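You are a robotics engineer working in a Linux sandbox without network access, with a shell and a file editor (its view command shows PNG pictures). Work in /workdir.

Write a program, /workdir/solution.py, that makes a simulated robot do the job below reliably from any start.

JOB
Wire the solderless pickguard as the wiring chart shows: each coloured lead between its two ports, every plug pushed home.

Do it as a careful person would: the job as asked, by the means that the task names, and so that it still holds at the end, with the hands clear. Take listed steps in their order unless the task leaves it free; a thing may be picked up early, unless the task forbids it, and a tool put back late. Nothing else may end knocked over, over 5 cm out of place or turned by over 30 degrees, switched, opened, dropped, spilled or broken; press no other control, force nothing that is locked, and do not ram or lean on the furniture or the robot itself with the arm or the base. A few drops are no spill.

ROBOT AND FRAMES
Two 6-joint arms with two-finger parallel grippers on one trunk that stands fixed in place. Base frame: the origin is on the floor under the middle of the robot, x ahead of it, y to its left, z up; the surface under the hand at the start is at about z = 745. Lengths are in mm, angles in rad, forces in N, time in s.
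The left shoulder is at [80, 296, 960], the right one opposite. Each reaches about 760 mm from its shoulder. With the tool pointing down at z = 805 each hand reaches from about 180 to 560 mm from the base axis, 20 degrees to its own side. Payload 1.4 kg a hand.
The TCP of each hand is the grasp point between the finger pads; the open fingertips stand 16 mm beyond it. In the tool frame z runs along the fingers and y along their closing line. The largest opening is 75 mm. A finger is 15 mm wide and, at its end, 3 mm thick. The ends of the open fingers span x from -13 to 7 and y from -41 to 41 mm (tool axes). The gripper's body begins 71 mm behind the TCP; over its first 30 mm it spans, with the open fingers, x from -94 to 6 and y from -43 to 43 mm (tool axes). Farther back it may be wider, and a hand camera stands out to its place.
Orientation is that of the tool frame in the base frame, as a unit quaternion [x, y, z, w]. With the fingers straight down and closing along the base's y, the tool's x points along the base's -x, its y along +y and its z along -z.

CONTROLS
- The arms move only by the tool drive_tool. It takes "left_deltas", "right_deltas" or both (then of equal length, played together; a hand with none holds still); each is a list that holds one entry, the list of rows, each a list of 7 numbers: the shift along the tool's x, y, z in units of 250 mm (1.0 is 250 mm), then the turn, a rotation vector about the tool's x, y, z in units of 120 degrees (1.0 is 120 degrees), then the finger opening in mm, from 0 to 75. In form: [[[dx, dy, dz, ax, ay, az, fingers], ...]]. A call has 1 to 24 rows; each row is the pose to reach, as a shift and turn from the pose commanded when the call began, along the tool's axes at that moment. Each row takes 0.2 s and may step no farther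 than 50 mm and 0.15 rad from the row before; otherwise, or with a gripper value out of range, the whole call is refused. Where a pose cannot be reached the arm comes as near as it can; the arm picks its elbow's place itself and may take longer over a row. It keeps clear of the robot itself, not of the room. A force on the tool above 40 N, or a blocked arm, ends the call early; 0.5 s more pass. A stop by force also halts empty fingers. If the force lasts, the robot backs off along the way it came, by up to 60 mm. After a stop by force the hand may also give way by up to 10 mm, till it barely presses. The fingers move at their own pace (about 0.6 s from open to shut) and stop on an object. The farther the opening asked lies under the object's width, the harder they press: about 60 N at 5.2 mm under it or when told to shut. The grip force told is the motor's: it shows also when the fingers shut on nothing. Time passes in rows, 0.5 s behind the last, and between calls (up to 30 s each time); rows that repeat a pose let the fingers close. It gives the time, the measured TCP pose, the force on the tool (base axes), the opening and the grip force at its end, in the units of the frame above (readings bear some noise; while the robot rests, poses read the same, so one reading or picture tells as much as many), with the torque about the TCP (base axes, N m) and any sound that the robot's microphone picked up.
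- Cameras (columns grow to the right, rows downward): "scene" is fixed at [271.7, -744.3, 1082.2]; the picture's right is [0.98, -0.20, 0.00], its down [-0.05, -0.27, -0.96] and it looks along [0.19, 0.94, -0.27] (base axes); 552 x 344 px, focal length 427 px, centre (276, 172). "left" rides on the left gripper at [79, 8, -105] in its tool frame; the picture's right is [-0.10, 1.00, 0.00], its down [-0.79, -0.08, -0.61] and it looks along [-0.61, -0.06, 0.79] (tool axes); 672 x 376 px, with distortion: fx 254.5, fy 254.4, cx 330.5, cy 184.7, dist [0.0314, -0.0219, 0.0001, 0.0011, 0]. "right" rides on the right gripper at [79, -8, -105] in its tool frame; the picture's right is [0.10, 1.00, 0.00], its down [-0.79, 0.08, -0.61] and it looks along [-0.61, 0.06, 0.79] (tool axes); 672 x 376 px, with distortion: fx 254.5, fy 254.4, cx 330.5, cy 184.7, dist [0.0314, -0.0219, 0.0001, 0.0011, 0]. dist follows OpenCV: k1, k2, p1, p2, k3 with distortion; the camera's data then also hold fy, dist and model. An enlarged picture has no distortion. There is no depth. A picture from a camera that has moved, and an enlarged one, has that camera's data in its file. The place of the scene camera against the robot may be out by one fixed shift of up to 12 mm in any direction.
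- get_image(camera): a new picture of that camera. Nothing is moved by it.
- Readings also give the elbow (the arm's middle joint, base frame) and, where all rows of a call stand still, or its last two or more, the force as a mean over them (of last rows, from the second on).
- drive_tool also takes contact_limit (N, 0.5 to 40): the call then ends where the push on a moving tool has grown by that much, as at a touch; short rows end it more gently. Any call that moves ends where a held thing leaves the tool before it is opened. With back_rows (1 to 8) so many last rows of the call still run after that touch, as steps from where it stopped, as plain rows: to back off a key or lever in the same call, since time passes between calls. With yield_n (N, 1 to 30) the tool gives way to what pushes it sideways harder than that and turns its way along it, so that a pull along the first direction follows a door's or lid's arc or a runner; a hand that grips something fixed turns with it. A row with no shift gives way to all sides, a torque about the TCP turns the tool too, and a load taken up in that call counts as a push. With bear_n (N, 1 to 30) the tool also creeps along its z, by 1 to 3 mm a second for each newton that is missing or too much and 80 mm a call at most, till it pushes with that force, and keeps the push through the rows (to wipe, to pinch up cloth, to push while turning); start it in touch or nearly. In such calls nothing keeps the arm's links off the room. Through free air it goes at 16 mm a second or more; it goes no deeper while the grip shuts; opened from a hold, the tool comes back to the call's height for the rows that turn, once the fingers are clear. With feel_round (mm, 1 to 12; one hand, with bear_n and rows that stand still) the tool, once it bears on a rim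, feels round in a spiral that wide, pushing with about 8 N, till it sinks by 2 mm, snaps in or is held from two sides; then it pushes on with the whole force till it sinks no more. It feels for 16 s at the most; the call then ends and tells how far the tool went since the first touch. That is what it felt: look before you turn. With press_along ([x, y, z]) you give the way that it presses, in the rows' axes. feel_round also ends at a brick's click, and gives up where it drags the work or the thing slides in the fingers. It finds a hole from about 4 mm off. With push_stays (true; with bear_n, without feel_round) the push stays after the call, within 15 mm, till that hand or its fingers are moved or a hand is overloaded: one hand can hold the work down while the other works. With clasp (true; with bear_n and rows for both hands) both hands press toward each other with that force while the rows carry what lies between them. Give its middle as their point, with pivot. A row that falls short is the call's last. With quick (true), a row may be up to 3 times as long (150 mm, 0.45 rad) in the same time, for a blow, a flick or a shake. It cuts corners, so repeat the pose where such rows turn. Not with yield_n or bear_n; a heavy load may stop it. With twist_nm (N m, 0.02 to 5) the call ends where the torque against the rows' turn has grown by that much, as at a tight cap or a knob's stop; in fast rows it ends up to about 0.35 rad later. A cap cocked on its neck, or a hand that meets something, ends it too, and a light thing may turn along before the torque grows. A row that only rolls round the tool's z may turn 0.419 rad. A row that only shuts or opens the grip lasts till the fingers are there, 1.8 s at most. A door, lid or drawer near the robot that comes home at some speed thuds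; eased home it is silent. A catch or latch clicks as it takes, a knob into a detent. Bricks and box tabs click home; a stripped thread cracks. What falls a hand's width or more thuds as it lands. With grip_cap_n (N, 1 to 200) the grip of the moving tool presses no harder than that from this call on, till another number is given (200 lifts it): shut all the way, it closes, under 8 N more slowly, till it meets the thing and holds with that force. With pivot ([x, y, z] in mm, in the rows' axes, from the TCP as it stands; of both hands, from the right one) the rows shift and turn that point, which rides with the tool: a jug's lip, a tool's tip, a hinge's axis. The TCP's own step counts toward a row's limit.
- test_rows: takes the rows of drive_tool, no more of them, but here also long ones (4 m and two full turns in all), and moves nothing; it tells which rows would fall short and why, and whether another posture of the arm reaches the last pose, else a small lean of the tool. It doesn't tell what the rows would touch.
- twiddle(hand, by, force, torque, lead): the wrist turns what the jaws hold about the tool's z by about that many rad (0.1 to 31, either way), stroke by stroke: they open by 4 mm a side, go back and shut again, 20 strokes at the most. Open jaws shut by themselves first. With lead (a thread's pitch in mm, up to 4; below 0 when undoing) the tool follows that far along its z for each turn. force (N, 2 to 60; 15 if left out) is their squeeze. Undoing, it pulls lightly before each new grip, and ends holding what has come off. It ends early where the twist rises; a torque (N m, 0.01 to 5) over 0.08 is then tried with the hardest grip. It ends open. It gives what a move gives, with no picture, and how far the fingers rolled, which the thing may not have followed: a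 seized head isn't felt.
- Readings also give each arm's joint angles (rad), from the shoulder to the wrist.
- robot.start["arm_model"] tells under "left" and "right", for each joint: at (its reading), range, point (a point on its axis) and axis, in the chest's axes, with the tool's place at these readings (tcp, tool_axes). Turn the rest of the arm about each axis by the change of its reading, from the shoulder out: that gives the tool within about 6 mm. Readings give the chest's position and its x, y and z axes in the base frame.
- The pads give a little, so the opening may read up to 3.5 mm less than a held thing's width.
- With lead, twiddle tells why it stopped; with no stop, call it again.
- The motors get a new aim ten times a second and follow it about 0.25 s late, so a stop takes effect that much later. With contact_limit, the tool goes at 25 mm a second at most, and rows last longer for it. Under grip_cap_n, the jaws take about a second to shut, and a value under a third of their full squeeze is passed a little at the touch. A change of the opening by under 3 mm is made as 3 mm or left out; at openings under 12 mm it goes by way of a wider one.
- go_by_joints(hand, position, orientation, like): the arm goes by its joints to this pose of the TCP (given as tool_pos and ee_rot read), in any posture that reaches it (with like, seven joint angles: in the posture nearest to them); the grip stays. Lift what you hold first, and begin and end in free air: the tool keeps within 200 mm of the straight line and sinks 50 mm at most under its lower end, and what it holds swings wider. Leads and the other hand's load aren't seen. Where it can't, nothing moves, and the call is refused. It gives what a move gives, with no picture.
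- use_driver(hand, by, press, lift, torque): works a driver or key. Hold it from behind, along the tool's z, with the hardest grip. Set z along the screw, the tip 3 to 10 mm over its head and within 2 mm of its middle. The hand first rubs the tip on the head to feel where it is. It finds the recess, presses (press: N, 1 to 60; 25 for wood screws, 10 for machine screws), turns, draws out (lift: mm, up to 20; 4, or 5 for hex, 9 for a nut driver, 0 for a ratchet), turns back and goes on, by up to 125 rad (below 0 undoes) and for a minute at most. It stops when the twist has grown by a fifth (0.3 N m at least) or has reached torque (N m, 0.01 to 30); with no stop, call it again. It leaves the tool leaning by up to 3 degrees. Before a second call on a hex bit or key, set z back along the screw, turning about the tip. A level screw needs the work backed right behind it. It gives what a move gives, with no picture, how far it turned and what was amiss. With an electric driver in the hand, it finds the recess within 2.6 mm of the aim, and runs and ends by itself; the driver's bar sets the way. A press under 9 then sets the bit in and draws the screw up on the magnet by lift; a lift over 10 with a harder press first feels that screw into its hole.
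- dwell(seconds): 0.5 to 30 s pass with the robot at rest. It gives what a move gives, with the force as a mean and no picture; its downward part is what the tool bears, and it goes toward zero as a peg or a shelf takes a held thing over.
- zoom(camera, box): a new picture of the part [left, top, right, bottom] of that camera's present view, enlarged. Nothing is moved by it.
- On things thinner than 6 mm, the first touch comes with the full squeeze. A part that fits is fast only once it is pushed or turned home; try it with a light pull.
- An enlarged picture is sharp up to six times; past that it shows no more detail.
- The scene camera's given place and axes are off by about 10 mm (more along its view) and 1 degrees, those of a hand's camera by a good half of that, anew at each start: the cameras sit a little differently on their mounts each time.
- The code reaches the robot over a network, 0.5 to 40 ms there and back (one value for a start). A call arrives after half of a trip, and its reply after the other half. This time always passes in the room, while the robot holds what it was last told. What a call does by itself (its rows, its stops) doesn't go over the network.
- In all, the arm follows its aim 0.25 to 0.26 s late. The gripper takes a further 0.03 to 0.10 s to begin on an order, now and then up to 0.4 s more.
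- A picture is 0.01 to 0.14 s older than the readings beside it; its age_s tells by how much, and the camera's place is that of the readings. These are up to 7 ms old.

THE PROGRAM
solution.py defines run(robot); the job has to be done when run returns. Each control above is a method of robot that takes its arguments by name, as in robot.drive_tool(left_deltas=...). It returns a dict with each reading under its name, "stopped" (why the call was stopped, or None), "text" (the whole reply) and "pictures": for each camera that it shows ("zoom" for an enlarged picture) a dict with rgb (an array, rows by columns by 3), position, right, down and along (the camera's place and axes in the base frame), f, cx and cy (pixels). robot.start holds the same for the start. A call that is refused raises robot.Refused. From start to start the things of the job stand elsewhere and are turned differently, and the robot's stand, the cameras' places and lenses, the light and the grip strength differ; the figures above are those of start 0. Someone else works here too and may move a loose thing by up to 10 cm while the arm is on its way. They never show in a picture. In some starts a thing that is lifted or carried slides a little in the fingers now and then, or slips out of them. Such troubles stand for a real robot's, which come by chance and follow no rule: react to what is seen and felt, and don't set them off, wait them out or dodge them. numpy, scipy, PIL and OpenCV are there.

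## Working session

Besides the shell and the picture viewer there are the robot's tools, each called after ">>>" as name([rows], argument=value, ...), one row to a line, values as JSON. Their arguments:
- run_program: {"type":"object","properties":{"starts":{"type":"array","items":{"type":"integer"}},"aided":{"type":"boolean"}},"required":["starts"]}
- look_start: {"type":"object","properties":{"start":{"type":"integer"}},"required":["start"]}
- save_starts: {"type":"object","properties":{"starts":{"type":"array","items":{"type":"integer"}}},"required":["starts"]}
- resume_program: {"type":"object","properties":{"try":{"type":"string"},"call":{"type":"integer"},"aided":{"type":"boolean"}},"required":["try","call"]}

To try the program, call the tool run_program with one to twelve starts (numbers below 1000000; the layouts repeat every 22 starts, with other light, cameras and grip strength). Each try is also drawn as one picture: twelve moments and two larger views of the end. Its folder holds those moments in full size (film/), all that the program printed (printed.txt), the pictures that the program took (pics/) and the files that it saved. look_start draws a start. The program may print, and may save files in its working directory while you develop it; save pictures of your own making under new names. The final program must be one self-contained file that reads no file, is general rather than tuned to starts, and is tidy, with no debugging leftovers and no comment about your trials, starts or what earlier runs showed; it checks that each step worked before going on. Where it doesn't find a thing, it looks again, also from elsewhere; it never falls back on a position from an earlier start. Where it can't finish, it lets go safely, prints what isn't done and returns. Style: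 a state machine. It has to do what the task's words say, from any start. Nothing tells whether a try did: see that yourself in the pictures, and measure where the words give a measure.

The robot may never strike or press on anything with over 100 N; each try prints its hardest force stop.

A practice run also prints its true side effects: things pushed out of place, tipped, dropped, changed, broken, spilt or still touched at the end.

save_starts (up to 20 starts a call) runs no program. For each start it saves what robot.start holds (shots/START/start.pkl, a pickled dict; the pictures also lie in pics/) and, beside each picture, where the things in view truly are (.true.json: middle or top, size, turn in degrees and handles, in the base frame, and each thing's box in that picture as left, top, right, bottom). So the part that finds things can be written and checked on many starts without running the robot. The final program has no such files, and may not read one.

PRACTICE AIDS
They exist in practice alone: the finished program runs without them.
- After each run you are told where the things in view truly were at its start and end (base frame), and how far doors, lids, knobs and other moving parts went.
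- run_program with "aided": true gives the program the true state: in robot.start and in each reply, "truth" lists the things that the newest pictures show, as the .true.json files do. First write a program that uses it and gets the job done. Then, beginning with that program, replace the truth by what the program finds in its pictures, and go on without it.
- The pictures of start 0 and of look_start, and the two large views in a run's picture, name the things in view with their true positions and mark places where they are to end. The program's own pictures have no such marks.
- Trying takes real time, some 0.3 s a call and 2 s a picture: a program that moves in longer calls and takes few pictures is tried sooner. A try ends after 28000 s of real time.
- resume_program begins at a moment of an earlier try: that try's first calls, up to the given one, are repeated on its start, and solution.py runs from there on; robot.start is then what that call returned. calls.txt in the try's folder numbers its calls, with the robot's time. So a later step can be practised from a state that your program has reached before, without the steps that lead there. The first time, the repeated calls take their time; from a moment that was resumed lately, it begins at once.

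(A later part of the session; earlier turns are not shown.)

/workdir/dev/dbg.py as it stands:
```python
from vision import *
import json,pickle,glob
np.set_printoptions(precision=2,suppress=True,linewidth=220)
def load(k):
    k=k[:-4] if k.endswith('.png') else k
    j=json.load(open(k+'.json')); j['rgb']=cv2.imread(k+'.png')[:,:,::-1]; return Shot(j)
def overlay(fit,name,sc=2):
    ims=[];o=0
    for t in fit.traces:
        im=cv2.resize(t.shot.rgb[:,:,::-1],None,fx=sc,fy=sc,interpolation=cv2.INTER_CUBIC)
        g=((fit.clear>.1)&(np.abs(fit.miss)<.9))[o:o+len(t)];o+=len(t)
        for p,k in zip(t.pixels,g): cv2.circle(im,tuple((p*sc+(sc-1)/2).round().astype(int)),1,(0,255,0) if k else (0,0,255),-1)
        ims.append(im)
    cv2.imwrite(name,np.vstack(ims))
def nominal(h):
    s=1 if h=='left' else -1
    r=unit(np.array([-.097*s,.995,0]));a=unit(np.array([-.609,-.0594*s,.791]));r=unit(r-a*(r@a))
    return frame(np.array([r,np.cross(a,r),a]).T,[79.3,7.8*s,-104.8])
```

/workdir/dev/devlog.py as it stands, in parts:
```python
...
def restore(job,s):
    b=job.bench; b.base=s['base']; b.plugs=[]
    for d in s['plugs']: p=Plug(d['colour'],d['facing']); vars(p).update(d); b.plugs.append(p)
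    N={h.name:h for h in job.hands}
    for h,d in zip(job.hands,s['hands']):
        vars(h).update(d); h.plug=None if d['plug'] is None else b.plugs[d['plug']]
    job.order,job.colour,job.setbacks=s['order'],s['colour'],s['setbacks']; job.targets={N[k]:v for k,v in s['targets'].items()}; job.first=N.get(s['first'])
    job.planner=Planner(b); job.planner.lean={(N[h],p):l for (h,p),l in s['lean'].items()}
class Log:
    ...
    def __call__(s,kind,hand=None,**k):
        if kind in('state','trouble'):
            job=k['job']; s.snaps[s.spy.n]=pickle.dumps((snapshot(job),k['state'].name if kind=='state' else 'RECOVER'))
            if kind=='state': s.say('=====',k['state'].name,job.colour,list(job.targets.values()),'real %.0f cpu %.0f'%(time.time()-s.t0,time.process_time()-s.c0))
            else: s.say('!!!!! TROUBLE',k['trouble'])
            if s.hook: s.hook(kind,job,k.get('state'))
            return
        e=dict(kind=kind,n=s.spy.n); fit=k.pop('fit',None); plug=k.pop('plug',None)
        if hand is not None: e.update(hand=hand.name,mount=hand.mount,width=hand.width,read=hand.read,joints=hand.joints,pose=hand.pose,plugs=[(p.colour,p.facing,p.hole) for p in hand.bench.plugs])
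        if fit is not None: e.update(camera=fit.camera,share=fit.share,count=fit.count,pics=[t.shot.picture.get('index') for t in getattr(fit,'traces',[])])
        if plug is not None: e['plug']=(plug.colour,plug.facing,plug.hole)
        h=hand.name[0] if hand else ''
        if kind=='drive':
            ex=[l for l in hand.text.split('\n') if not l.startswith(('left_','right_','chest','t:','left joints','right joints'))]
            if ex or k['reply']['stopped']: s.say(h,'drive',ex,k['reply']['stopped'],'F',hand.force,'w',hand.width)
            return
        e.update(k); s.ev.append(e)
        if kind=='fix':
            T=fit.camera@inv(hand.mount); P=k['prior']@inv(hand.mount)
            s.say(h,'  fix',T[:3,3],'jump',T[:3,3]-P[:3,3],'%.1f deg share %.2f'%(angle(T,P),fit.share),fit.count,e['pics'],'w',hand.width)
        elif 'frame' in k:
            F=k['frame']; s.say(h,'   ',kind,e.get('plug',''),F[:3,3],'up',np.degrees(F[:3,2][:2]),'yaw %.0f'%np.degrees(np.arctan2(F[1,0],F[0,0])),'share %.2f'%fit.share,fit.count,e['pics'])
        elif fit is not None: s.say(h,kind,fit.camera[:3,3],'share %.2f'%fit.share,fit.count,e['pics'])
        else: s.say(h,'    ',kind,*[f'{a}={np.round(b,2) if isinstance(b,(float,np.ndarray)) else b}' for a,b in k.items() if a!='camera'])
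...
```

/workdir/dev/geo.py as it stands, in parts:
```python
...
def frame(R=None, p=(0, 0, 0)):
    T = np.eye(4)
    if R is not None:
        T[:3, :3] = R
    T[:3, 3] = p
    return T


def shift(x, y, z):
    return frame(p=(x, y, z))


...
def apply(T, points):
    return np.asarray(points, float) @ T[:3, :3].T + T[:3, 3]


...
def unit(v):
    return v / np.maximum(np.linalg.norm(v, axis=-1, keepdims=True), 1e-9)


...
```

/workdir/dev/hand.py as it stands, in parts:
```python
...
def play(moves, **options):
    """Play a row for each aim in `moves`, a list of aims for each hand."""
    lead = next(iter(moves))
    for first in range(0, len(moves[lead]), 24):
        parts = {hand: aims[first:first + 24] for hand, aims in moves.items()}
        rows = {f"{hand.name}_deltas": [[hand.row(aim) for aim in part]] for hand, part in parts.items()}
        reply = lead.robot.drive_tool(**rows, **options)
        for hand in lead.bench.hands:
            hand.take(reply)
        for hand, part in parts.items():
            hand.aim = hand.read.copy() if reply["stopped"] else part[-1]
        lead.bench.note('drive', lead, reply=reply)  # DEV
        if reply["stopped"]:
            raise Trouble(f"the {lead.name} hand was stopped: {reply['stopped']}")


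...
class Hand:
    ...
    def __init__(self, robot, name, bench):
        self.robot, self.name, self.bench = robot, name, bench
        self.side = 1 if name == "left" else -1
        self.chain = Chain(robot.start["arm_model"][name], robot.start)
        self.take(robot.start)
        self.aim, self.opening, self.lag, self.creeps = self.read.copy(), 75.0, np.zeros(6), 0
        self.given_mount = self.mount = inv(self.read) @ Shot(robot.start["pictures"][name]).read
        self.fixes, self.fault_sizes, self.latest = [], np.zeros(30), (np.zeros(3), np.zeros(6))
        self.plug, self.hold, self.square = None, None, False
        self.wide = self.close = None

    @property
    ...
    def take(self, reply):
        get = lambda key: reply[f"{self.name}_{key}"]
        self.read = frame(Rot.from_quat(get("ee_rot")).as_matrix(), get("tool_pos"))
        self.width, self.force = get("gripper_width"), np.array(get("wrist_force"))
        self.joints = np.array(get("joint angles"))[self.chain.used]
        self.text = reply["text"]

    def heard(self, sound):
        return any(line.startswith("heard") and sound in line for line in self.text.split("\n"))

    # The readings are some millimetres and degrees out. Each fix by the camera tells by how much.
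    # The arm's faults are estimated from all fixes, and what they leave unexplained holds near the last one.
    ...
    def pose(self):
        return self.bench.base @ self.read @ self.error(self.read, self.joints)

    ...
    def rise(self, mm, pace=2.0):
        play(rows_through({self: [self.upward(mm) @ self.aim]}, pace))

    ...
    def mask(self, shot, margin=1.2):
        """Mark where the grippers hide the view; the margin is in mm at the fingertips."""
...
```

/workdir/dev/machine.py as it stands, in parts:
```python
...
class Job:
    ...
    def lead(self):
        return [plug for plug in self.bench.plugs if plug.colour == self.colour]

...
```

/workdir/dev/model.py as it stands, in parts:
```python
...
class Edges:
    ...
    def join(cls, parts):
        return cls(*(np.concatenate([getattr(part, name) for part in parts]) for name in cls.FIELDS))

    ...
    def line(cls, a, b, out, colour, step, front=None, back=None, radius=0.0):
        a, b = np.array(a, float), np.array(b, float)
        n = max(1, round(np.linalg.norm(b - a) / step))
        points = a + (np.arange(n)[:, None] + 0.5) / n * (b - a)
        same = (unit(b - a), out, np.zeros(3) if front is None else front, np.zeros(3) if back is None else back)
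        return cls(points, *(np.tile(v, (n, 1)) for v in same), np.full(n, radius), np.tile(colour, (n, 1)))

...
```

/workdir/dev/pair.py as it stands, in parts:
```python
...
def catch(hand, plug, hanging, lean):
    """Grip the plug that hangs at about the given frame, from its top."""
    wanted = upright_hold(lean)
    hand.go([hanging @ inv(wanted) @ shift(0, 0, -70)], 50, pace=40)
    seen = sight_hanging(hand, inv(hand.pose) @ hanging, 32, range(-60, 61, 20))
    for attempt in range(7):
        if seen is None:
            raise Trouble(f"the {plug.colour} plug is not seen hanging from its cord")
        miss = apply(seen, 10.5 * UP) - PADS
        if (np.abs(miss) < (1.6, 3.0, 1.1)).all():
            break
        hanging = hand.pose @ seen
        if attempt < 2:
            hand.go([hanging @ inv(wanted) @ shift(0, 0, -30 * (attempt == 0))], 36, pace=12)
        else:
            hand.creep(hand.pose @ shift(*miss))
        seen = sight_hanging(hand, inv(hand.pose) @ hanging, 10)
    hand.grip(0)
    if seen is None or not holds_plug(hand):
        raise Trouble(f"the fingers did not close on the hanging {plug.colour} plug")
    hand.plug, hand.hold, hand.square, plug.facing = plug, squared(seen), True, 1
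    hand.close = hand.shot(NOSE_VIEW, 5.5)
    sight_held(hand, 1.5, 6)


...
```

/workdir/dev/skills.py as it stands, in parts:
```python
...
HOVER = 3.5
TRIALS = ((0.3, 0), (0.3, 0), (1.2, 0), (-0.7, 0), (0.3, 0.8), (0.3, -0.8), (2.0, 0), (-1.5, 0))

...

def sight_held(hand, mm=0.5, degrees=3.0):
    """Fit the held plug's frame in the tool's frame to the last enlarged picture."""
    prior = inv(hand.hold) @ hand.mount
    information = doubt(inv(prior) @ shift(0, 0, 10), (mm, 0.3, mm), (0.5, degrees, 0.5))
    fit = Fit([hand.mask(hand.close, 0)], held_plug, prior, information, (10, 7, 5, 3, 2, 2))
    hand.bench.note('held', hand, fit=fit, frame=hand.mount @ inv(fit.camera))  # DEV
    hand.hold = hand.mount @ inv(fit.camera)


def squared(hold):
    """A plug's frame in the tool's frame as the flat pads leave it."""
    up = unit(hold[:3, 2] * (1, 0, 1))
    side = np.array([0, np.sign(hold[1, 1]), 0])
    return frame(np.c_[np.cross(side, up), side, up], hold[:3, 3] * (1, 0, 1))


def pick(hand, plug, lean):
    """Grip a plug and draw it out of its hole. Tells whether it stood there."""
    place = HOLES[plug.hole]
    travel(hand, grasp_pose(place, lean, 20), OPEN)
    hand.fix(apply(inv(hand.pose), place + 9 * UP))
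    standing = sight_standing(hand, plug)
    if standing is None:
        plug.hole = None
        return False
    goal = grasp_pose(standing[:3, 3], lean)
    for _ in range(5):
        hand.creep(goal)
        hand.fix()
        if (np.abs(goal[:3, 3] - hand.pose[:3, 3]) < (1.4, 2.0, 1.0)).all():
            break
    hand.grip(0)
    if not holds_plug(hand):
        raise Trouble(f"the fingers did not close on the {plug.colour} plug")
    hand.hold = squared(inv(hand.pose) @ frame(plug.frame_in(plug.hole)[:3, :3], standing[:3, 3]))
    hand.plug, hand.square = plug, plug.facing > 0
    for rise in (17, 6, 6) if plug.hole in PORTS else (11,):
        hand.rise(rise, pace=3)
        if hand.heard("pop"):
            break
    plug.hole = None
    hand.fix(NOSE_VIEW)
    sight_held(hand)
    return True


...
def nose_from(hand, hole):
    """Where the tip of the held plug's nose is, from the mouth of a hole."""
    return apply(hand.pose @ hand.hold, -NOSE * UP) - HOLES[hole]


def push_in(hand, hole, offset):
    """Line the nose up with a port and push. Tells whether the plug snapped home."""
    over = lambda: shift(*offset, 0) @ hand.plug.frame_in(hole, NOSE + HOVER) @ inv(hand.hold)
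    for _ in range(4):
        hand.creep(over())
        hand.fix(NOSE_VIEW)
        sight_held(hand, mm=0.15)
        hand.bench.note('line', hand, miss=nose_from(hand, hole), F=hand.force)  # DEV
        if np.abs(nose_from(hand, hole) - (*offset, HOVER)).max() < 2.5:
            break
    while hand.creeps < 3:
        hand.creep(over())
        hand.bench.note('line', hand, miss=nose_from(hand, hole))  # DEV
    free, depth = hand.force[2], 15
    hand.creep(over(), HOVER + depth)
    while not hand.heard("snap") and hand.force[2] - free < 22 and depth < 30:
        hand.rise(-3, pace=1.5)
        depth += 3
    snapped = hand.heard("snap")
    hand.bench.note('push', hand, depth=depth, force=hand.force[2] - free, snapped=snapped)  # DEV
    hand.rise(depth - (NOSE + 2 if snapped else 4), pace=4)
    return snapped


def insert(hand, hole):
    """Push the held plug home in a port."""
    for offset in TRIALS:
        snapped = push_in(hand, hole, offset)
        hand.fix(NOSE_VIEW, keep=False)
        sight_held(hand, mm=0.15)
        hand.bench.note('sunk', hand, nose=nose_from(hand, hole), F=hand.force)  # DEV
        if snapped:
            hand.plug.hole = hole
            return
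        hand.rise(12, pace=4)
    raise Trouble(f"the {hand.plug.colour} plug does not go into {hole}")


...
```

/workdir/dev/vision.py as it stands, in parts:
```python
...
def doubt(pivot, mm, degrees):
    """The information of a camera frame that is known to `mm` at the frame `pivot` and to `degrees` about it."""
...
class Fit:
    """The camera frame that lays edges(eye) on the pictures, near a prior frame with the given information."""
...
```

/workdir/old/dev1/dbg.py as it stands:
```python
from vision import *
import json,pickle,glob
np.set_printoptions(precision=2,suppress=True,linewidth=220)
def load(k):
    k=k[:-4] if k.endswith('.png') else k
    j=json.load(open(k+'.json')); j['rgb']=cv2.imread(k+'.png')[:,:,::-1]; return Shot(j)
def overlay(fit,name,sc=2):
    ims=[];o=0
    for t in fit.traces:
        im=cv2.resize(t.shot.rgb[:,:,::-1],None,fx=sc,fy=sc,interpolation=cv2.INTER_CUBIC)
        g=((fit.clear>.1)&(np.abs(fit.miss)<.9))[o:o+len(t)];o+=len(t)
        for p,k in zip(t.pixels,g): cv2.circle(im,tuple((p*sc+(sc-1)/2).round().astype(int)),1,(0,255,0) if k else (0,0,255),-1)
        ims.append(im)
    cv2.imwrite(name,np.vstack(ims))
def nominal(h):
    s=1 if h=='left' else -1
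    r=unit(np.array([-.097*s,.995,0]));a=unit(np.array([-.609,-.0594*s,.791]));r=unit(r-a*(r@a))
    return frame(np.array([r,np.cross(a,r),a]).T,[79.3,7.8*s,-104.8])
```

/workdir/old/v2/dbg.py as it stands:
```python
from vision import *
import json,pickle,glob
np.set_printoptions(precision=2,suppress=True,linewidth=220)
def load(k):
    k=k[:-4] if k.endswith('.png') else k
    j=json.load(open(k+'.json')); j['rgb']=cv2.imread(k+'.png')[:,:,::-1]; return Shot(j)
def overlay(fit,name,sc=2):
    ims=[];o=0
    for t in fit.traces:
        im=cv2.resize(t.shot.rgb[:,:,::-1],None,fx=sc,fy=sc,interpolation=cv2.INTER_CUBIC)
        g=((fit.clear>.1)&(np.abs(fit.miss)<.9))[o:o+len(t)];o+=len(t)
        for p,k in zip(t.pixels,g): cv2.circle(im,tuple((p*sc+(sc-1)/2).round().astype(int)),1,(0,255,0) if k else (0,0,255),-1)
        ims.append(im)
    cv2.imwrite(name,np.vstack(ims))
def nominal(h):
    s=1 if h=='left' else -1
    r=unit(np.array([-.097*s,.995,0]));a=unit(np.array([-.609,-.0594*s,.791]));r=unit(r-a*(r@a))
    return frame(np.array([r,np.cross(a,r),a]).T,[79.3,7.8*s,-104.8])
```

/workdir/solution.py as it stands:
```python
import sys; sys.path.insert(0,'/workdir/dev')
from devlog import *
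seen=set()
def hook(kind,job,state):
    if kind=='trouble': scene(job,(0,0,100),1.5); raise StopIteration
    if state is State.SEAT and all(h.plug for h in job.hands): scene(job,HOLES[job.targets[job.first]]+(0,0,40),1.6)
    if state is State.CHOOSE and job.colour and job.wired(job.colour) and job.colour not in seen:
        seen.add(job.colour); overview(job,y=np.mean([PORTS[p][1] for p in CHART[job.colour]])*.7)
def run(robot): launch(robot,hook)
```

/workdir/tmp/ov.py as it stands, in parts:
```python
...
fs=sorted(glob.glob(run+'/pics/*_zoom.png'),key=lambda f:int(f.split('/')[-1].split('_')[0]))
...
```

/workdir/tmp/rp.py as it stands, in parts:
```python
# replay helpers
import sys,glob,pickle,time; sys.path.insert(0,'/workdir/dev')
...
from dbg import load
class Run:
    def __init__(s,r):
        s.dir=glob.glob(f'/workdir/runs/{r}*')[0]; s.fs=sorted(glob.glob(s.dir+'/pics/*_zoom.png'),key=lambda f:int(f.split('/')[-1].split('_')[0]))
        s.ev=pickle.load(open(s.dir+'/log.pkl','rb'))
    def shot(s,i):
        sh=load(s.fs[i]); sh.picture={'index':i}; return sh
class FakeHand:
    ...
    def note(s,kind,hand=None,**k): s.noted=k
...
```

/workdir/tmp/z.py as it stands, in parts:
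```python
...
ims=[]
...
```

View /workdir/tmp/m.png

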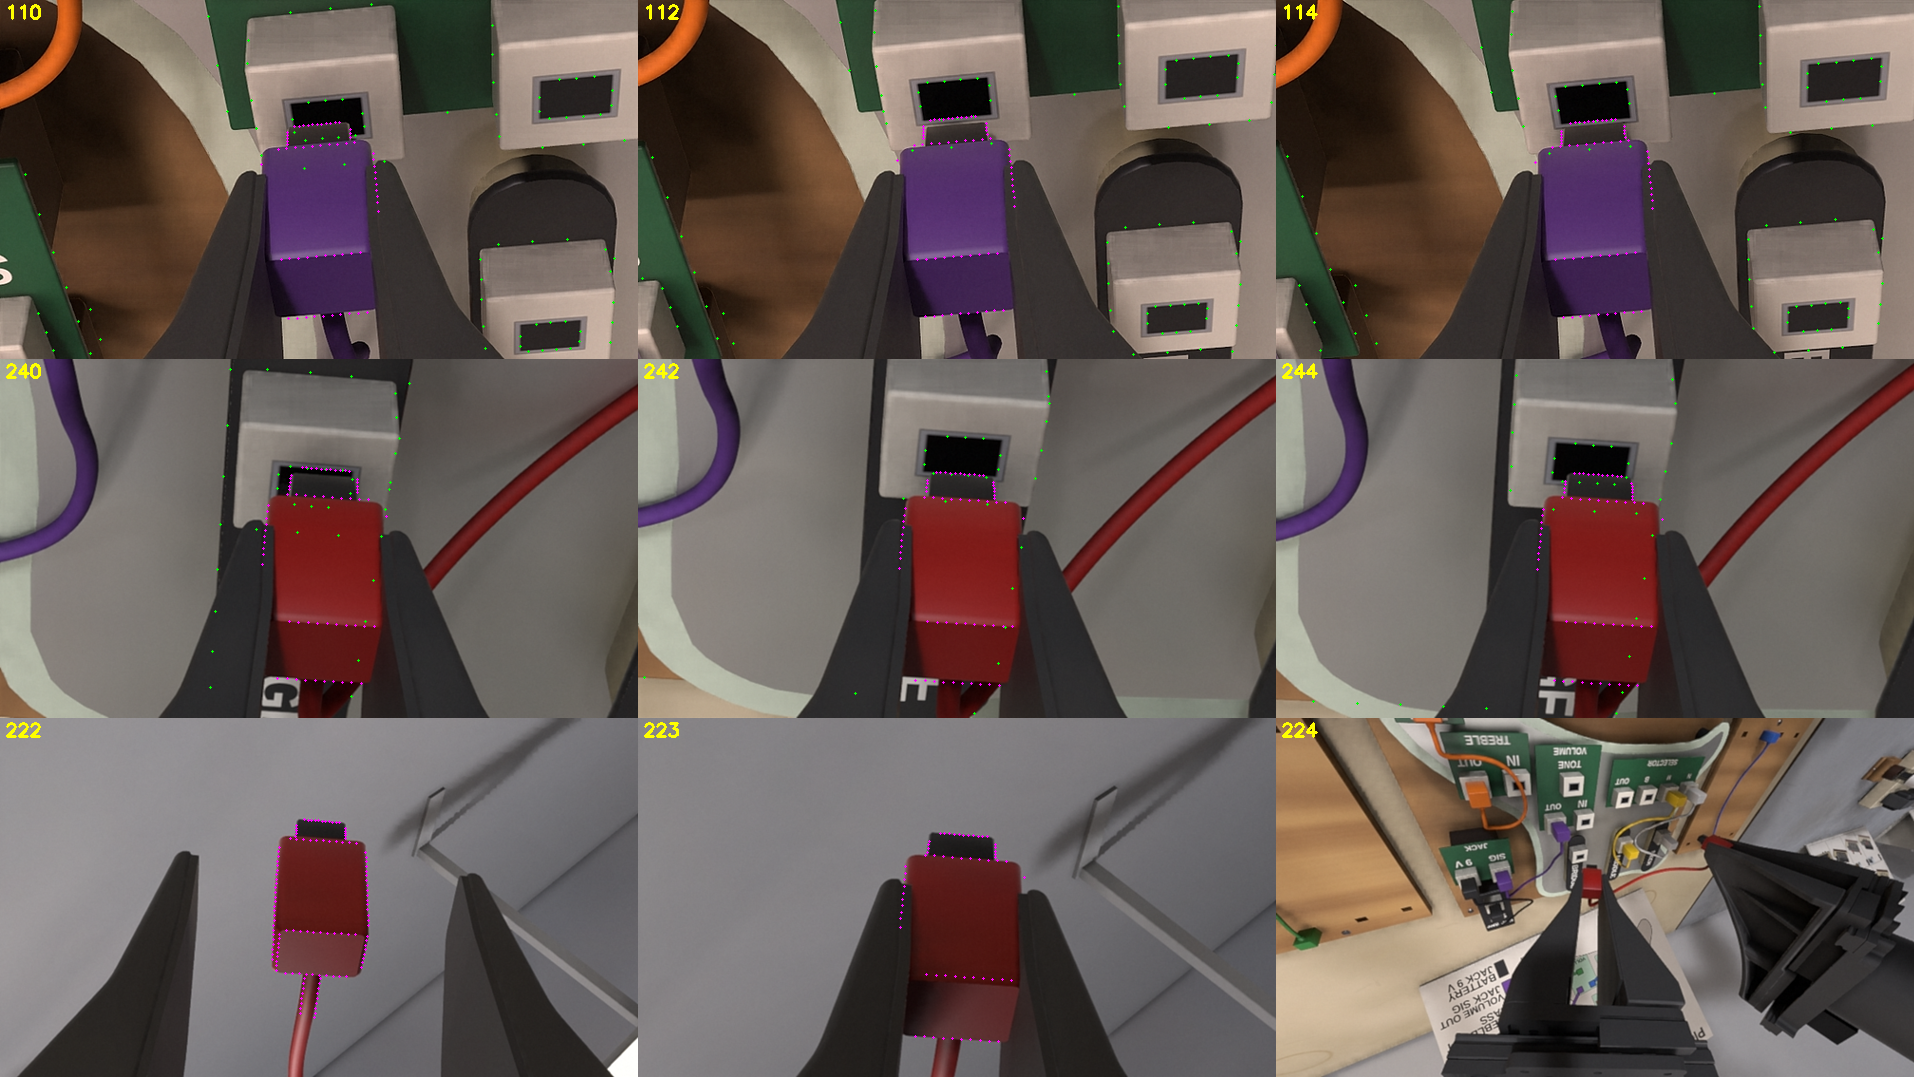

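```bash
cd /workdir && cat > tmp/rg.py <<'E'
from rp import *
for rn in sys.argv[1:]:
    r=Run(rn); last={}; first={}
    for e in r.ev:
        h=e.get('hand'); k=e['kind']
        if k=='hanging': last[h]=('hang',e['frame']); first[h]=None
        if k=='standing': last[h]=('stand',None); first[h]=None; col=e['plug'][0]
        if k=='held':
            held=e['frame']
            if first[h] is None: first[h]=held
        if k=='push': sn=e['snapped']
        if k=='sunk':
            eye=e['mount'][:3,3]; n=apply(held,(0,0,-7)); ray=unit(n-eye); rw=e['pose'][:3,:3]@ray
            dz=e['nose'][2]-(-7 if e['nose'][2]<-3.5 else 0); true=np.linalg.norm(n-eye)-dz/rw[2]
            R=lambda F: np.linalg.norm(apply(F,(0,0,-7))-eye)-true
            print(col,h,last[h][0],'snap' if sn else 'rim ','range err: hang %s first held %.1f now %.1f'%('%.1f'%R(last[h][1]) if last[h][1] is not None else '-',R(first[h]),R(held)),'true nose',e['nose']-rw*dz/rw[2])
E
cd tmp && python3 rg.py 021; grep -E " (line|push)" ../runs/021*/notes.txt | cut -c1-120 | sed -n 1,60p
```

```text
black right stand snap range err: hang - first held -0.2 now 0.1 true nose [-0.03  0.16 -7.  ]
black left hang rim  range err: hang -0.6 first held 0.6 now -0.4 true nose [-0.86 -0.45  0.  ]
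black left hang snap range err: hang -1.9 first held -0.7 now -1.0 true nose [ 1.05 -0.23 -7.  ]
orange right stand rim  range err: hang - first held -0.5 now 0.3 true nose [1.52 0.5  0.  ]
orange right stand snap range err: hang - first held -0.7 now -0.0 true nose [-0.63  0.7  -7.  ]
orange left hang rim  range err: hang 1.7 first held 1.9 now 2.2 true nose [-0.81 -0.5   0.  ]
orange left hang snap range err: hang 0.3 first held 0.5 now 0.0 true nose [-1.01 -0.16 -7.  ]
purple right stand snap range err: hang - first held 2.5 now 2.9 true nose [-1.92 -0.35 -7.  ]
purple left hang rim  range err: hang -0.1 first held -2.2 now -2.4 true nose [ 4.02 -0.52  0.  ]
purple left hang rim  range err: hang -0.0 first held -2.1 now -2.4 true nose [ 2.54 -1.19  0.  ]
purple left hang rim  range err: hang 0.4 first held -1.7 now -2.3 true nose [ 4.59 -0.42  0.  ]
purple left hang rim  range err: hang 0.0 first held -2.0 now -2.7 true nose [ 2.72 -0.17  0.  ]
purple left hang rim  range err: hang -0.1 first held -2.1 now -2.9 true nose [3.06 1.09 0.  ]
purple left hang rim  range err: hang -0.0 first held -2.1 now -3.2 true nose [ 2.69 -1.26  0.  ]
purple left hang rim  range err: hang 0.2 first held -1.9 now -3.1 true nose [4.28 0.41 0.  ]
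purple left hang snap range err: hang -0.2 first held -2.2 now -3.4 true nose [-0.01 -0.22 -7.  ]
white left stand snap range err: hang - first held -0.3 now -0.5 true nose [-0.89 -0.15 -7.  ]
white right hang snap range err: hang 0.1 first held 0.1 now -0.0 true nose [ 0.33  0.11 -7.  ]
white left stand snap range err: hang - first held 0.2 now 0.0 true nose [-0.7   0.11 -7.  ]
yellow left stand snap range err: hang - first held 0.2 now 0.1 true nose [-0.64  0.04 -7.  ]
yellow right hang rim  range err: hang 1.8 first held 1.0 now 0.5 true nose [-0.77 -0.01 -7.  ]
yellow right hang snap range err: hang 1.9 first held 1.1 now 0.5 true nose [-0.65  0.07 -7.  ]
red left stand snap range err: hang - first held 0.6 now 0.4 true nose [-0.93 -0.07 -7.  ]
red right hang rim  range err: hang -0.1 first held -2.9 now -3.2 true nose [2.39 0.05 0.  ]
red right hang rim  range err: hang -0.1 first held -2.9 now -3.4 true nose [3.42 1.05 0.  ]
red right hang rim  range err: hang 0.0 first held -2.8 now -3.3 true nose [4.48 0.22 0.  ]
red right hang rim  range err: hang -0.0 first held -2.8 now -3.3 true nose [ 2.4  -0.07  0.  ]
red right hang rim  range err: hang -0.0 first held -2.8 now -3.3 true nose [2.63 0.21 0.  ]
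red right hang rim  range err: hang 0.5 first held -2.3 now -3.4 true nose [ 4.61 -0.22  0.  ]
red right hang rim  range err: hang 1.0 first held -1.8 now -3.1 true nose [4.53 0.37 0.  ]
red right hang rim  range err: hang 0.3 first held -2.6 now -3.5 true nose [2.3  0.91 0.  ]
51 t54.9 r      line miss=[0.69 1.33 4.  ] F=[-1.6 -1.2  0.9]
52 t57.2 r      line miss=[1.46 0.25 2.45]
53 t59.4 r      line miss=[0.65 0.71 5.13]
54 t64.1 r      push depth=15 force=13.0 snapped=True
66 t78.4 l      line miss=[-3.84  0.71  0.61] F=[-1.7  3.   0.4]
69 t80.8 l      line miss=[ 1.9  -1.21  4.72] F=[ 0.1 -1.3 -0.1]
70 t83.0 l      line miss=[-0.1   0.33  2.44]
74 t90.7 l      push depth=24 force=22.1 snapped=False
81 t95.7 l      line miss=[ 2.72 -1.64  5.13] F=[-2.4  2.8  0. ]
83 t101.7 l      push depth=18 force=11.9 snapped=True
129 t153.3 r      line miss=[ 0.84 -1.02  3.64] F=[-0.9 -0.3 -0.9]
130 t155.7 r      line miss=[0.86 0.41 4.15]
131 t157.6 r      line miss=[ 0.88 -0.21  3.44]
132 t162.4 r      push depth=15 force=29.0 snapped=False
139 t166.8 r      line miss=[0.78 0.8  3.72] F=[-0.3  0.9  0.8]
140 t171.8 r      push depth=15 force=19.6 snapped=True
152 t185.2 l      line miss=[-1.9  -0.59  4.45] F=[-1.   0.8  0.2]
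153 t187.4 l      line miss=[ 0.42 -0.58  4.19]
154 t189.5 l      line miss=[1.32 0.01 2.79]
156 t195.3 l      push depth=18 force=22.3 snapped=False
163 t199.9 l      line miss=[-2.51  0.07  0.43] F=[ 1.4 -1.7 -0.4]
166 t202.3 l      line miss=[ 0.51 -0.43  5.04] F=[-0.9  0.5  0.2]
167 t207.4 l      push depth=15 force=9.5 snapped=True
213 t258.9 r      line miss=[-0.67 -0.21  3.93] F=[-0.6 -0.4 -0.7]
214 t261.3 r      line miss=[ 1.17 -0.41  3.35]
215 t263.4 r      line miss=[-0.49  0.04  3.95]
216 t268.1 r      push depth=15 force=7.2 snapped=True
228 t280.3 l      line miss=[-2.03 -1.06  1.6 ] F=[ 0.4 -1.   1.4]
229 t282.6 l      line miss=[ 0.3  -0.72  4.45]
230 t284.8 l      line miss=[ 0.74 -0.08  3.6 ]
232 t290.4 l      push depth=18 force=27.0 snapped=False
239 t295.3 l      line miss=[-1.55  0.38  2.27] F=[ 1.  -1.7  1.7]
241 t301.2 l      push depth=18 force=22.2 snapped=False
248 t305.8 l      line miss=[ 1.4  -0.1   3.93] F=[ 0.5 -0.4  0.3]
249 t310.8 l      push depth=15 force=23.8 snapped=False
256 t315.5 l      line miss=[-2.68 -1.14  2.31] F=[ 1.1 -0.9  0. ]
257 t320.5 l      push depth=15 force=22.8 snapped=False
264 t324.9 l      line miss=[0.32 0.52 3.16] F=[-1.4  0.1  0.6]
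265 t329.9 l      push depth=15 force=23.6 snapped=False
272 t334.6 l      line miss=[ 0.34 -1.97  2.84] F=[-2.9  1.7 -1.1]
273 t339.6 l      push depth=15 force=23.4 snapped=False
280 t344.2 l      line miss=[ 1.59 -0.55  2.43] F=[ 1.6 -1.1  3. ]
282 t350.3 l      push depth=18 force=25.8 snapped=False
289 t354.9 l      line miss=[-1.94 -0.73  3.07] F=[-2.2  1.5 -0.6]
290 t359.9 l      push depth=15 force=15.7 snapped=True
341 t417.3 l      line miss=[ 0.44 -1.64  2.23] F=[-0.5 -0.8  0.1]
342 t419.6 l      line miss=[0.86 0.78 2.75]
343 t421.8 l      line miss=[0.01 0.53 3.71]
344 t426.5 l      push depth=15 force=21.0 snapped=True
356 t438.3 r      line miss=[-2.16  0.64  4.31] F=[0.  1.1 0.3]
357 t440.4 r      line miss=[-0.08  0.02  1.46]
358 t442.6 r      line miss=[ 0.55 -1.15  2.96]
359 t447.4 r      push depth=15 force=11.6 snapped=True
381 t469.1 l      line miss=[0.83 0.56 4.15] F=[-0.1  0.   1.2]
382 t471.2 l      line miss=[-0.81 -0.3   2.88]
383 t473.4 l      line miss=[ 0.44 -0.03  3.51]
384 t478.1 l      push depth=15 force=11.9 snapped=True
427 t523.2 l      line miss=[ 1.28 -0.39  4.03] F=[ 0.  -0.1 -0.3]
428 t525.4 l      line miss=[-0.28 -0.15  2.9 ]
429 t527.5 l      line miss=[0.11 0.34 2.96]
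```

```bash
cd /workdir && grep -E "^44[0-9] " runs/021*/notes.txt | cut -c1-120 | grep -E "drive|push"; python3 - <<'E'
s=open('dev/hand.py').read()
s=s.replace('''    lead = next(iter(moves))
    for first''','''    lead = next(iter(moves))
    lead.sounds = ""
    for first''')
s=s.replace('''        for hand, part in parts.items():
            hand.aim = hand.read.copy() if''','''        lead.sounds += " ".join(line for line in reply["text"].split("\\n") if line.startswith("heard"))
        for hand, part in parts.items():
            hand.aim = hand.read.copy() if''')
s=s.replace('''        self.text = reply["text"]

    def heard(self, sound):
        return any(line.startswith("heard") and sound in line for line in self.text.split("\\n"))
''','')
s=s.replace("        self.wide = self.close = None\n","        self.wide, self.close, self.sounds = None, None, \"\"\n")
open('dev/hand.py','w').write(s)
s=open('dev/devlog.py').read()
s=s.replace("hand.text.split","k['reply']['text'].split").replace("vars(h).update(d);","vars(h).update(d); h.sounds='';")
open('dev/devlog.py','w').write(s)
s=open('dev/skills.py').read()
a=s.index('def sight_held'); b=s.index('def squared')
s=s[:a]+'''def sight_held(hand):
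    """Fit the held plug to the last enlarged picture. How far its nose is from the camera does not show, and is kept."""
    prior = inv(hand.hold) @ hand.mount
    nose = apply(inv(prior), -NOSE * UP)
    across = unit(np.cross(prior[1, :3], nose))
    pivot = frame(np.c_[across, np.cross(unit(nose), across), unit(nose)], nose)
    information = doubt(pivot, (1.0, 0.3, 0.01), (0.3, 0.7, 0.3))
    fit = Fit([hand.mask(hand.close, 0)], held_plug, prior, information, (10, 7, 5, 3, 2, 2))
    hand.bench.note('held', hand, fit=fit, frame=hand.mount @ inv(fit.camera))  # DEV
    hand.hold = hand.mount @ inv(fit.camera)


'''+s[b:]
s=s.replace("sight_held(hand, mm=0.15)","sight_held(hand)").replace('hand.heard("pop")','"pop" in hand.sounds').replace('not hand.heard("snap")','"snap" not in hand.sounds').replace('hand.heard("snap")','"snap" in hand.sounds')
s=s.replace("free, depth = hand.force[2], 15","free, depth = hand.force[2], 14").replace("free < 22 and depth < 30","free < 25 and depth < 33")
s=s.replace('''        hand.rise(12, pace=4)
    raise''','''        height = nose_from(hand, hole)[2]
        if abs(height) < 3:
            sight = unit(apply(hand.hold, -NOSE * UP) - hand.mount[:3, 3])
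            hand.hold = shift(*(sight * -height / (hand.pose[2, :3] @ sight) * 0.5)) @ hand.hold
        hand.rise(12, pace=4)
    raise''')
s=s.replace("TRIALS = ((0.3, 0), (0.3, 0), (1.2, 0), (-0.7, 0), (0.3, 0.8), (0.3, -0.8), (2.0, 0), (-1.5, 0))","TRIALS = ((0.4, 0), (0.4, 0), (0.4, 0), (1.3, 0), (-0.6, 0), (0.4, 0.7), (0.4, -0.7), (2.0, 0), (-1.5, 0))")
open('dev/skills.py','w').write(s)
s=open('dev/pair.py').read()
s=s.replace("sight_held(hand, 1.5, 6)","sight_held(hand)").replace("(1.6, 3.0, 1.1)","(2.0, 3.0, 1.3)")
open('dev/pair.py','w').write(s)
E
sed -i "s/def run(robot): launch(robot,hook)/def run(robot): launch(robot,hook,resume=('021',469))/" solution.py; sed -n 467,471p runs/021*/calls.txt
```

```text
448 t557.2 r      push depth=24 force=24.0 snapped=False
449 t558.8 r drive ['heard: snap'] None F [-0.5 -0.7 -0.1] w 10.6
467 579.8 s zoom
468 580.6 s drive_tool
469 580.7 s zoom
470 583.3 s drive_tool
471 583.3 s zoom
```

>>> resume_program(try="runs/021_start0", call=469)

```text
start 0: the program ran to its end; ended at 894 s after 253 calls; force stops 0; side effects: lm green lead a is still touched; lm green lead b is still touched; picture: runs/022_start0/film.png
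truly, at the start (base frame, mm): white lead middle [420.0, 326.0, 759.0]; white plug middle [340.0, 326.0, 758.0], turned 0.0 degrees; white plug middle [500.0, 326.0, 758.0], turned 180.0 degrees; yellow lead middle [420.0, 250.0, 759.0]; yellow plug middle [340.0, 250.0, 758.0], turned 0.0 degrees; yellow plug middle [500.0, 250.0, 758.0], turned 180.0 degrees; red lead middle [420.0, 364.0, 759.0]; red plug middle [340.0, 364.0, 758.0], turned 0.0 degrees; red plug middle [500.0, 364.0, 758.0], turned 180.0 degrees; blue lead middle [420.0, 288.0, 759.0]; blue plug middle [340.0, 288.0, 758.0], turned 0.0 degrees; blue plug middle [500.0, 288.0, 758.0], turned 180.0 degrees; green lead middle [420.0, -236.0, 759.0]; green plug middle [340.0, -236.0, 758.0], turned 0.0 degrees; green plug middle [500.0, -236.0, 758.0], turned 180.0 degrees; orange lead middle [420.0, -160.0, 759.0]
truly, at the end (base frame, mm): white lead middle [436.0, 126.0, 793.0]; white plug middle [383.0, 144.0, 801.0], turned 0.0 degrees; white plug middle [440.0, 135.0, 801.0], turned 1.0 degrees; yellow lead middle [432.0, 84.0, 796.0]; yellow plug middle [383.0, 116.0, 801.0], turned 0.0 degrees; yellow plug middle [440.0, 77.0, 801.0], turned 0.0 degrees; red lead middle [437.0, 54.0, 791.0]; red plug middle [383.0, 88.0, 801.0], turned 0.0 degrees; red plug middle [440.0, 19.0, 801.0], turned 0.0 degrees; blue lead middle [421.0, 24.0, 798.0]; blue plug middle [383.0, 60.0, 801.0], turned 0.0 degrees; blue plug middle [400.0, 21.0, 801.0], turned 0.0 degrees; green lead middle [385.0, 20.0, 829.0]; green plug middle [364.0, -37.0, 813.0], turned 0.0 degrees; green plug middle [359.0, 73.0, 848.0], turned 1.0 degrees; orange lead middle [366.0, -52.0, 802.0]
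SEAT: the green plug does not go into TREBLE IN
```

```bash
cd /workdir; grep -E "=====|push|sunk|TROUBLE|lost|OVERVIEW|SCENE|END|drive" runs/022*/notes.txt | cut -c1-150; ls runs/022*/pics | wc -l; ls runs/022*/pics | head -3
```

```text
469 t580.7 ===== SURVEY red ['SELECTOR B', 'BRIDGE'] real 0 cpu 0
469 t580.7 ===== TAKE red ['SELECTOR B', 'BRIDGE'] real 0 cpu 0
482 t596.3 ===== CATCH red ['SELECTOR B', 'BRIDGE'] real 33 cpu 1
494 t614.6 ===== LOWER red ['SELECTOR B', 'BRIDGE'] real 76 cpu 2
499 t619.5 ===== SEAT red ['SELECTOR B', 'BRIDGE'] real 96 cpu 3
500 t619.5 SCENE 14
508 t631.8 l drive ['heard: snap'] None F [-2.   1.  16.4] w 10.9
508 t631.8 l      push depth=14 force=16.1 snapped=True
511 t632.7 l      sunk nose=[-0.4   0.13 -6.66] F=[-2.9  2.1  7.1]
513 t635.6 ===== SEAT red ['SELECTOR B', 'BRIDGE'] real 148 cpu 3
525 t655.0 r drive ['heard: snap'] None F [ 0.1  0.7 16.1] w 10.6
525 t655.0 r      push depth=20 force=16.5 snapped=True
528 t656.3 r      sunk nose=[ 0.22  0.3  -7.53] F=[1.6 0.1 1.4]
530 t659.4 ===== CHOOSE red ['SELECTOR B', 'BRIDGE'] real 223 cpu 4
535 t666.0 l      OVERVIEW pics=[27]
535 t666.0 ===== TAKE blue ['SELECTOR OUT', 'VOLUME IN'] real 234 cpu 4
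548 t681.2 ===== CATCH blue ['SELECTOR OUT', 'VOLUME IN'] real 263 cpu 5
560 t699.4 ===== LOWER blue ['SELECTOR OUT', 'VOLUME IN'] real 299 cpu 6
565 t704.5 ===== SEAT blue ['SELECTOR OUT', 'VOLUME IN'] real 312 cpu 6
566 t704.5 SCENE 42
574 t716.8 l drive ['heard: snap'] None F [-2.2  1.1 14.1] w 10.6
574 t716.8 l      push depth=14 force=13.7 snapped=True
577 t717.7 l      sunk nose=[-0.21 -0.21 -7.08] F=[-1.6  0.5  5.6]
579 t720.4 ===== SEAT blue ['SELECTOR OUT', 'VOLUME IN'] real 342 cpu 7
593 t740.5 r drive ['heard: snap'] None F [-0.7 -1.9 16.3] w 10.6
593 t740.5 r      push depth=20 force=16.2 snapped=True
596 t741.7 r      sunk nose=[ 0.19  0.37 -7.28] F=[-2.8 -1.   1.3]
598 t744.6 ===== CHOOSE blue ['SELECTOR OUT', 'VOLUME IN'] real 408 cpu 8
603 t751.1 l      OVERVIEW pics=[57]
603 t751.1 ===== TAKE green ['VOLUME TONE', 'TREBLE IN'] real 419 cpu 8
619 t770.1 ===== CATCH green ['VOLUME TONE', 'TREBLE IN'] real 461 cpu 9
629 t786.2 ===== LOWER green ['VOLUME TONE', 'TREBLE IN'] real 517 cpu 10
634 t791.2 ===== SEAT green ['VOLUME TONE', 'TREBLE IN'] real 536 cpu 10
635 t791.2 SCENE 72
644 t804.6 r      push depth=17 force=26.5 snapped=False
647 t806.0 r      sunk nose=[ 0.01 -3.49 -0.74] F=[-1.3 -0.2  5.4]
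653 t815.2 r      push depth=17 force=25.6 snapped=False
656 t816.5 r      sunk nose=[-0.6  -1.5  -0.56] F=[-1.6 -0.6 10.5]
662 t825.8 r      push depth=17 force=26.7 snapped=False
665 t827.1 r      sunk nose=[-0.74 -1.46 -0.22] F=[-1.5 -1.9 10.8]
671 t836.5 r      push depth=17 force=27.2 snapped=False
674 t837.8 r      sunk nose=[ 1.62 -1.23  0.47] F=[-2.2 -3.2  6.3]
680 t847.2 r      push depth=17 force=26.7 snapped=False
683 t848.5 r      sunk nose=[-0.62 -1.44 -0.47] F=[-0.9 -2.2 10.5]
689 t858.1 r      push depth=17 force=25.9 snapped=False
692 t859.4 r      sunk nose=[ 0.76 -1.73  0.11] F=[-0.6 -1.9  7.9]
698 t868.9 r      push depth=17 force=25.3 snapped=False
701 t870.2 r      sunk nose=[-0.97 -1.   -0.87] F=[ 1.1 -0.7 10.3]
708 t880.1 r      push depth=20 force=26.3 snapped=False
711 t881.7 r      sunk nose=[ 0.28 -3.16  0.64] F=[-0.3 -1.  10. ]
717 t890.9 r      push depth=17 force=27.1 snapped=False
720 t892.2 r      sunk nose=[-1.02 -1.61  0.45] F=[-1.6 -2.4  7.6]
721 t893.8 !!!!! TROUBLE the green plug does not go into TREBLE IN
722 t893.8 SCENE 110
722 t893.8 END real 836 cpu 14
224
515_zoom.json
515_zoom.png
518_zoom.json
```

```bash
cd /workdir && python3 tmp/z.py 022 3 0.95 27 57 72 73 75 77 79 81 85 105 109 110; sed -n 465,475p runs/022*/calls.txt
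```

```text
465 577.1 s drive_tool
466 579.8 s drive_tool
467 579.8 s zoom
468 580.6 s drive_tool
469 580.7 s zoom
470 583.8 s drive_tool
471 583.8 s zoom
472 585.2 s drive_tool
473 585.3 s zoom
474 585.4 s zoom
475 587.6 s drive_tool
```

View /workdir/tmp/m.png

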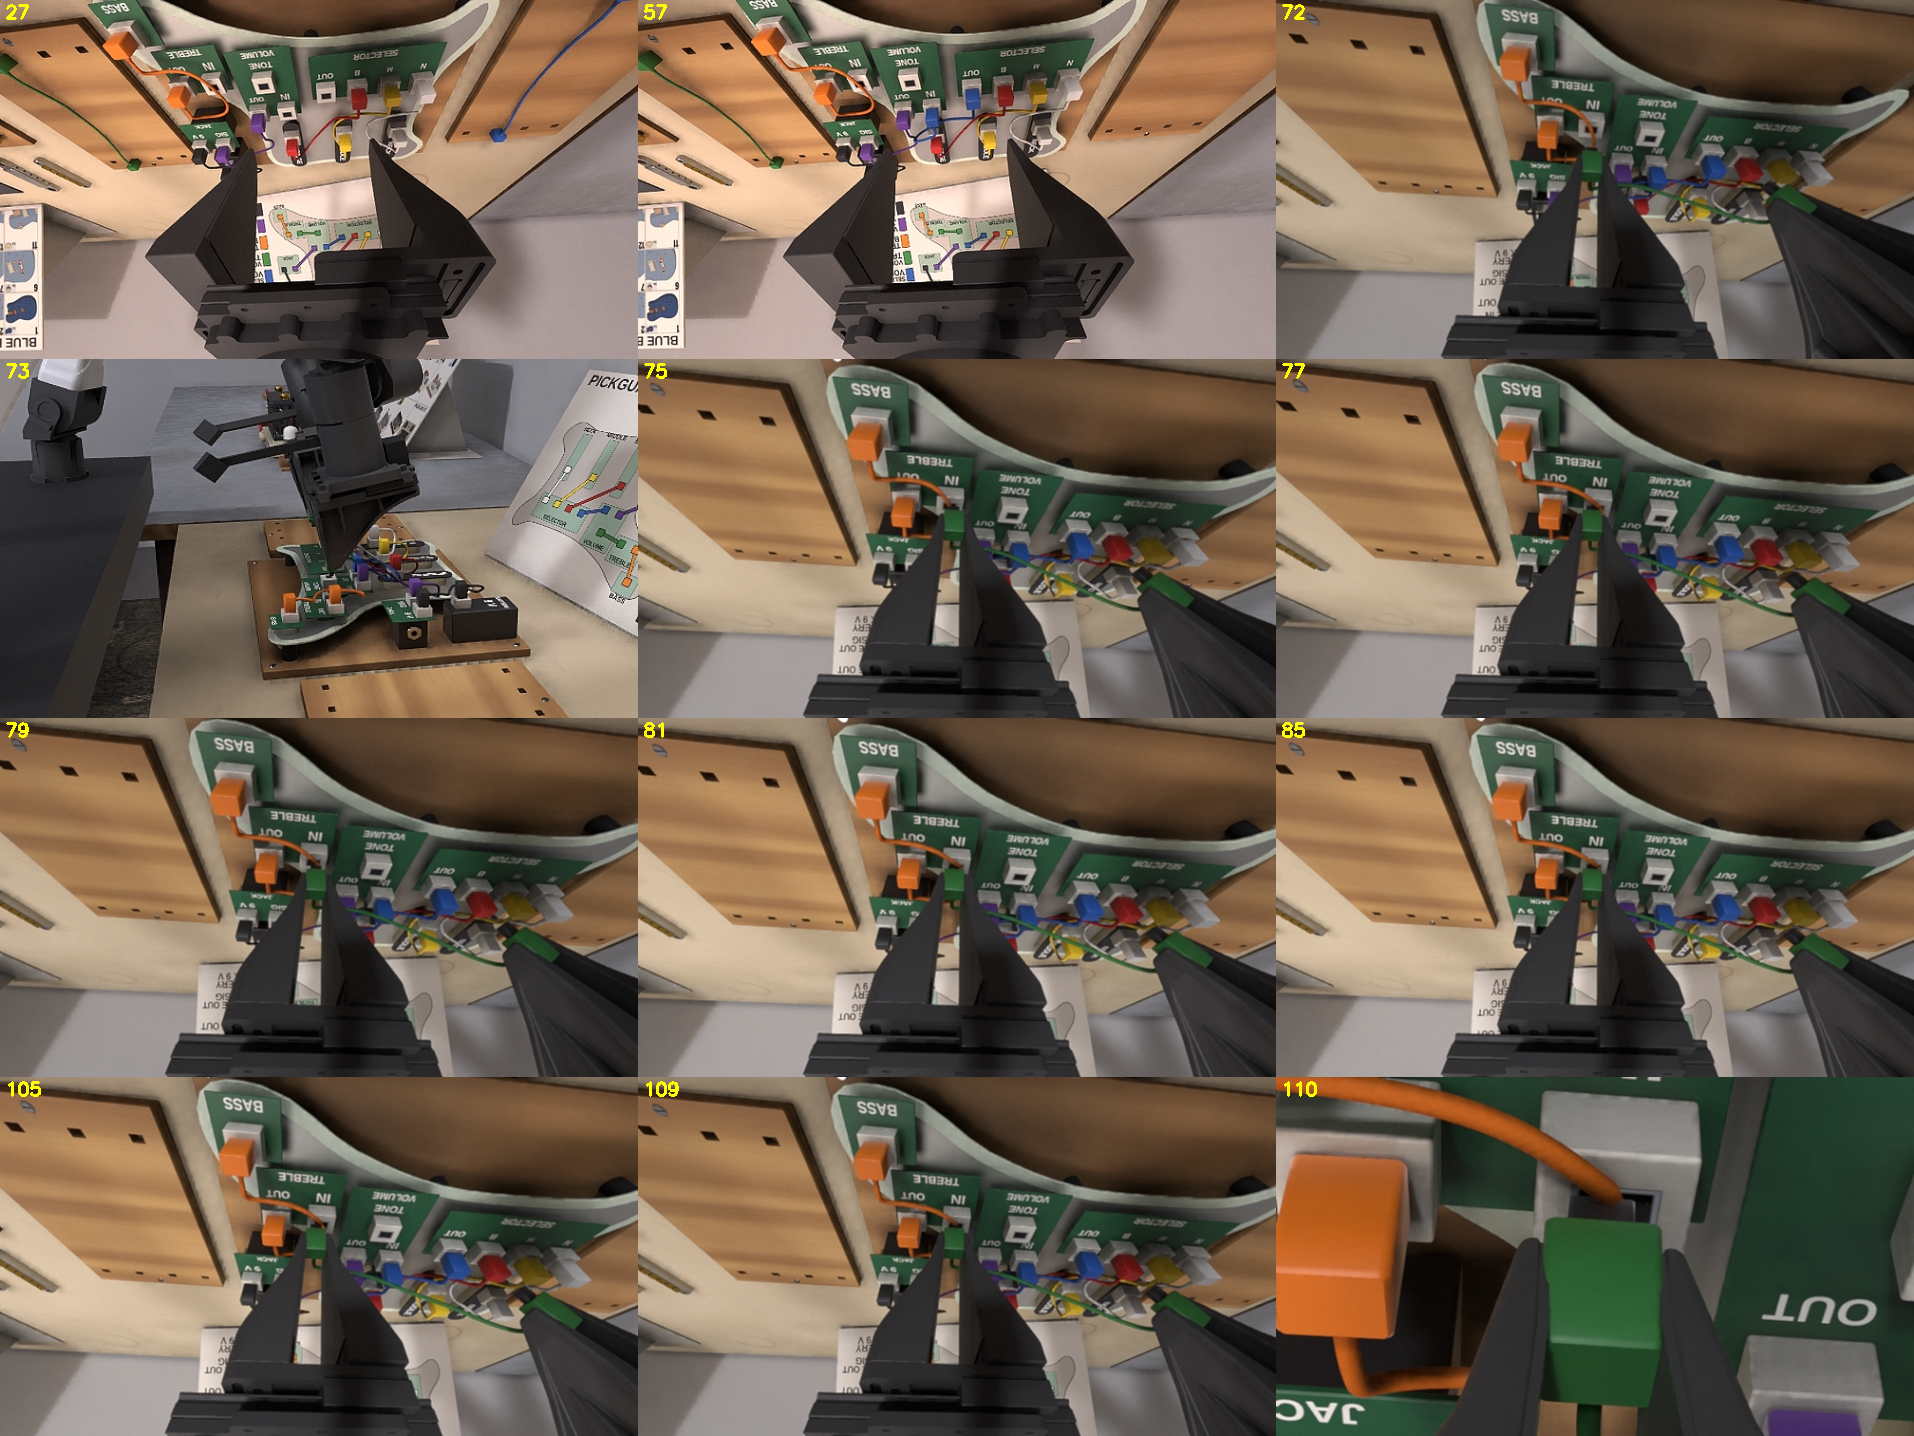

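```bash
cd /workdir && python3 - <<'E'
s=open('tmp/rp.py').read()
s=s.replace("        s.ev=pickle.load(open(s.dir+'/log.pkl','rb'))\n","        s.ev=pickle.load(open(s.dir+'/log.pkl','rb'))\n        s.fs=s.fs[skip(s.dir):]\n")
s=s.replace("class Run:","def skip(d):\n    n=int(open(d+'/notes.txt').readline().split()[0]); return int(n>0 and 'zoom' in open(d+'/calls.txt').read().split('\\n')[n-1])\nclass Run:")
open('tmp/rp.py','w').write(s)
for f in('tmp/z.py','tmp/ov.py'):
    s=open(f).read()
    s=s.replace("split('_')[0]))\n","split('_')[0]))\nfrom rp import skip\nfs=fs[skip(run):]\n",1); open(f,'w').write(s)
E
python3 tmp/z.py 022 2 1.45 27 57 72 71
```

```text
(no output)
```

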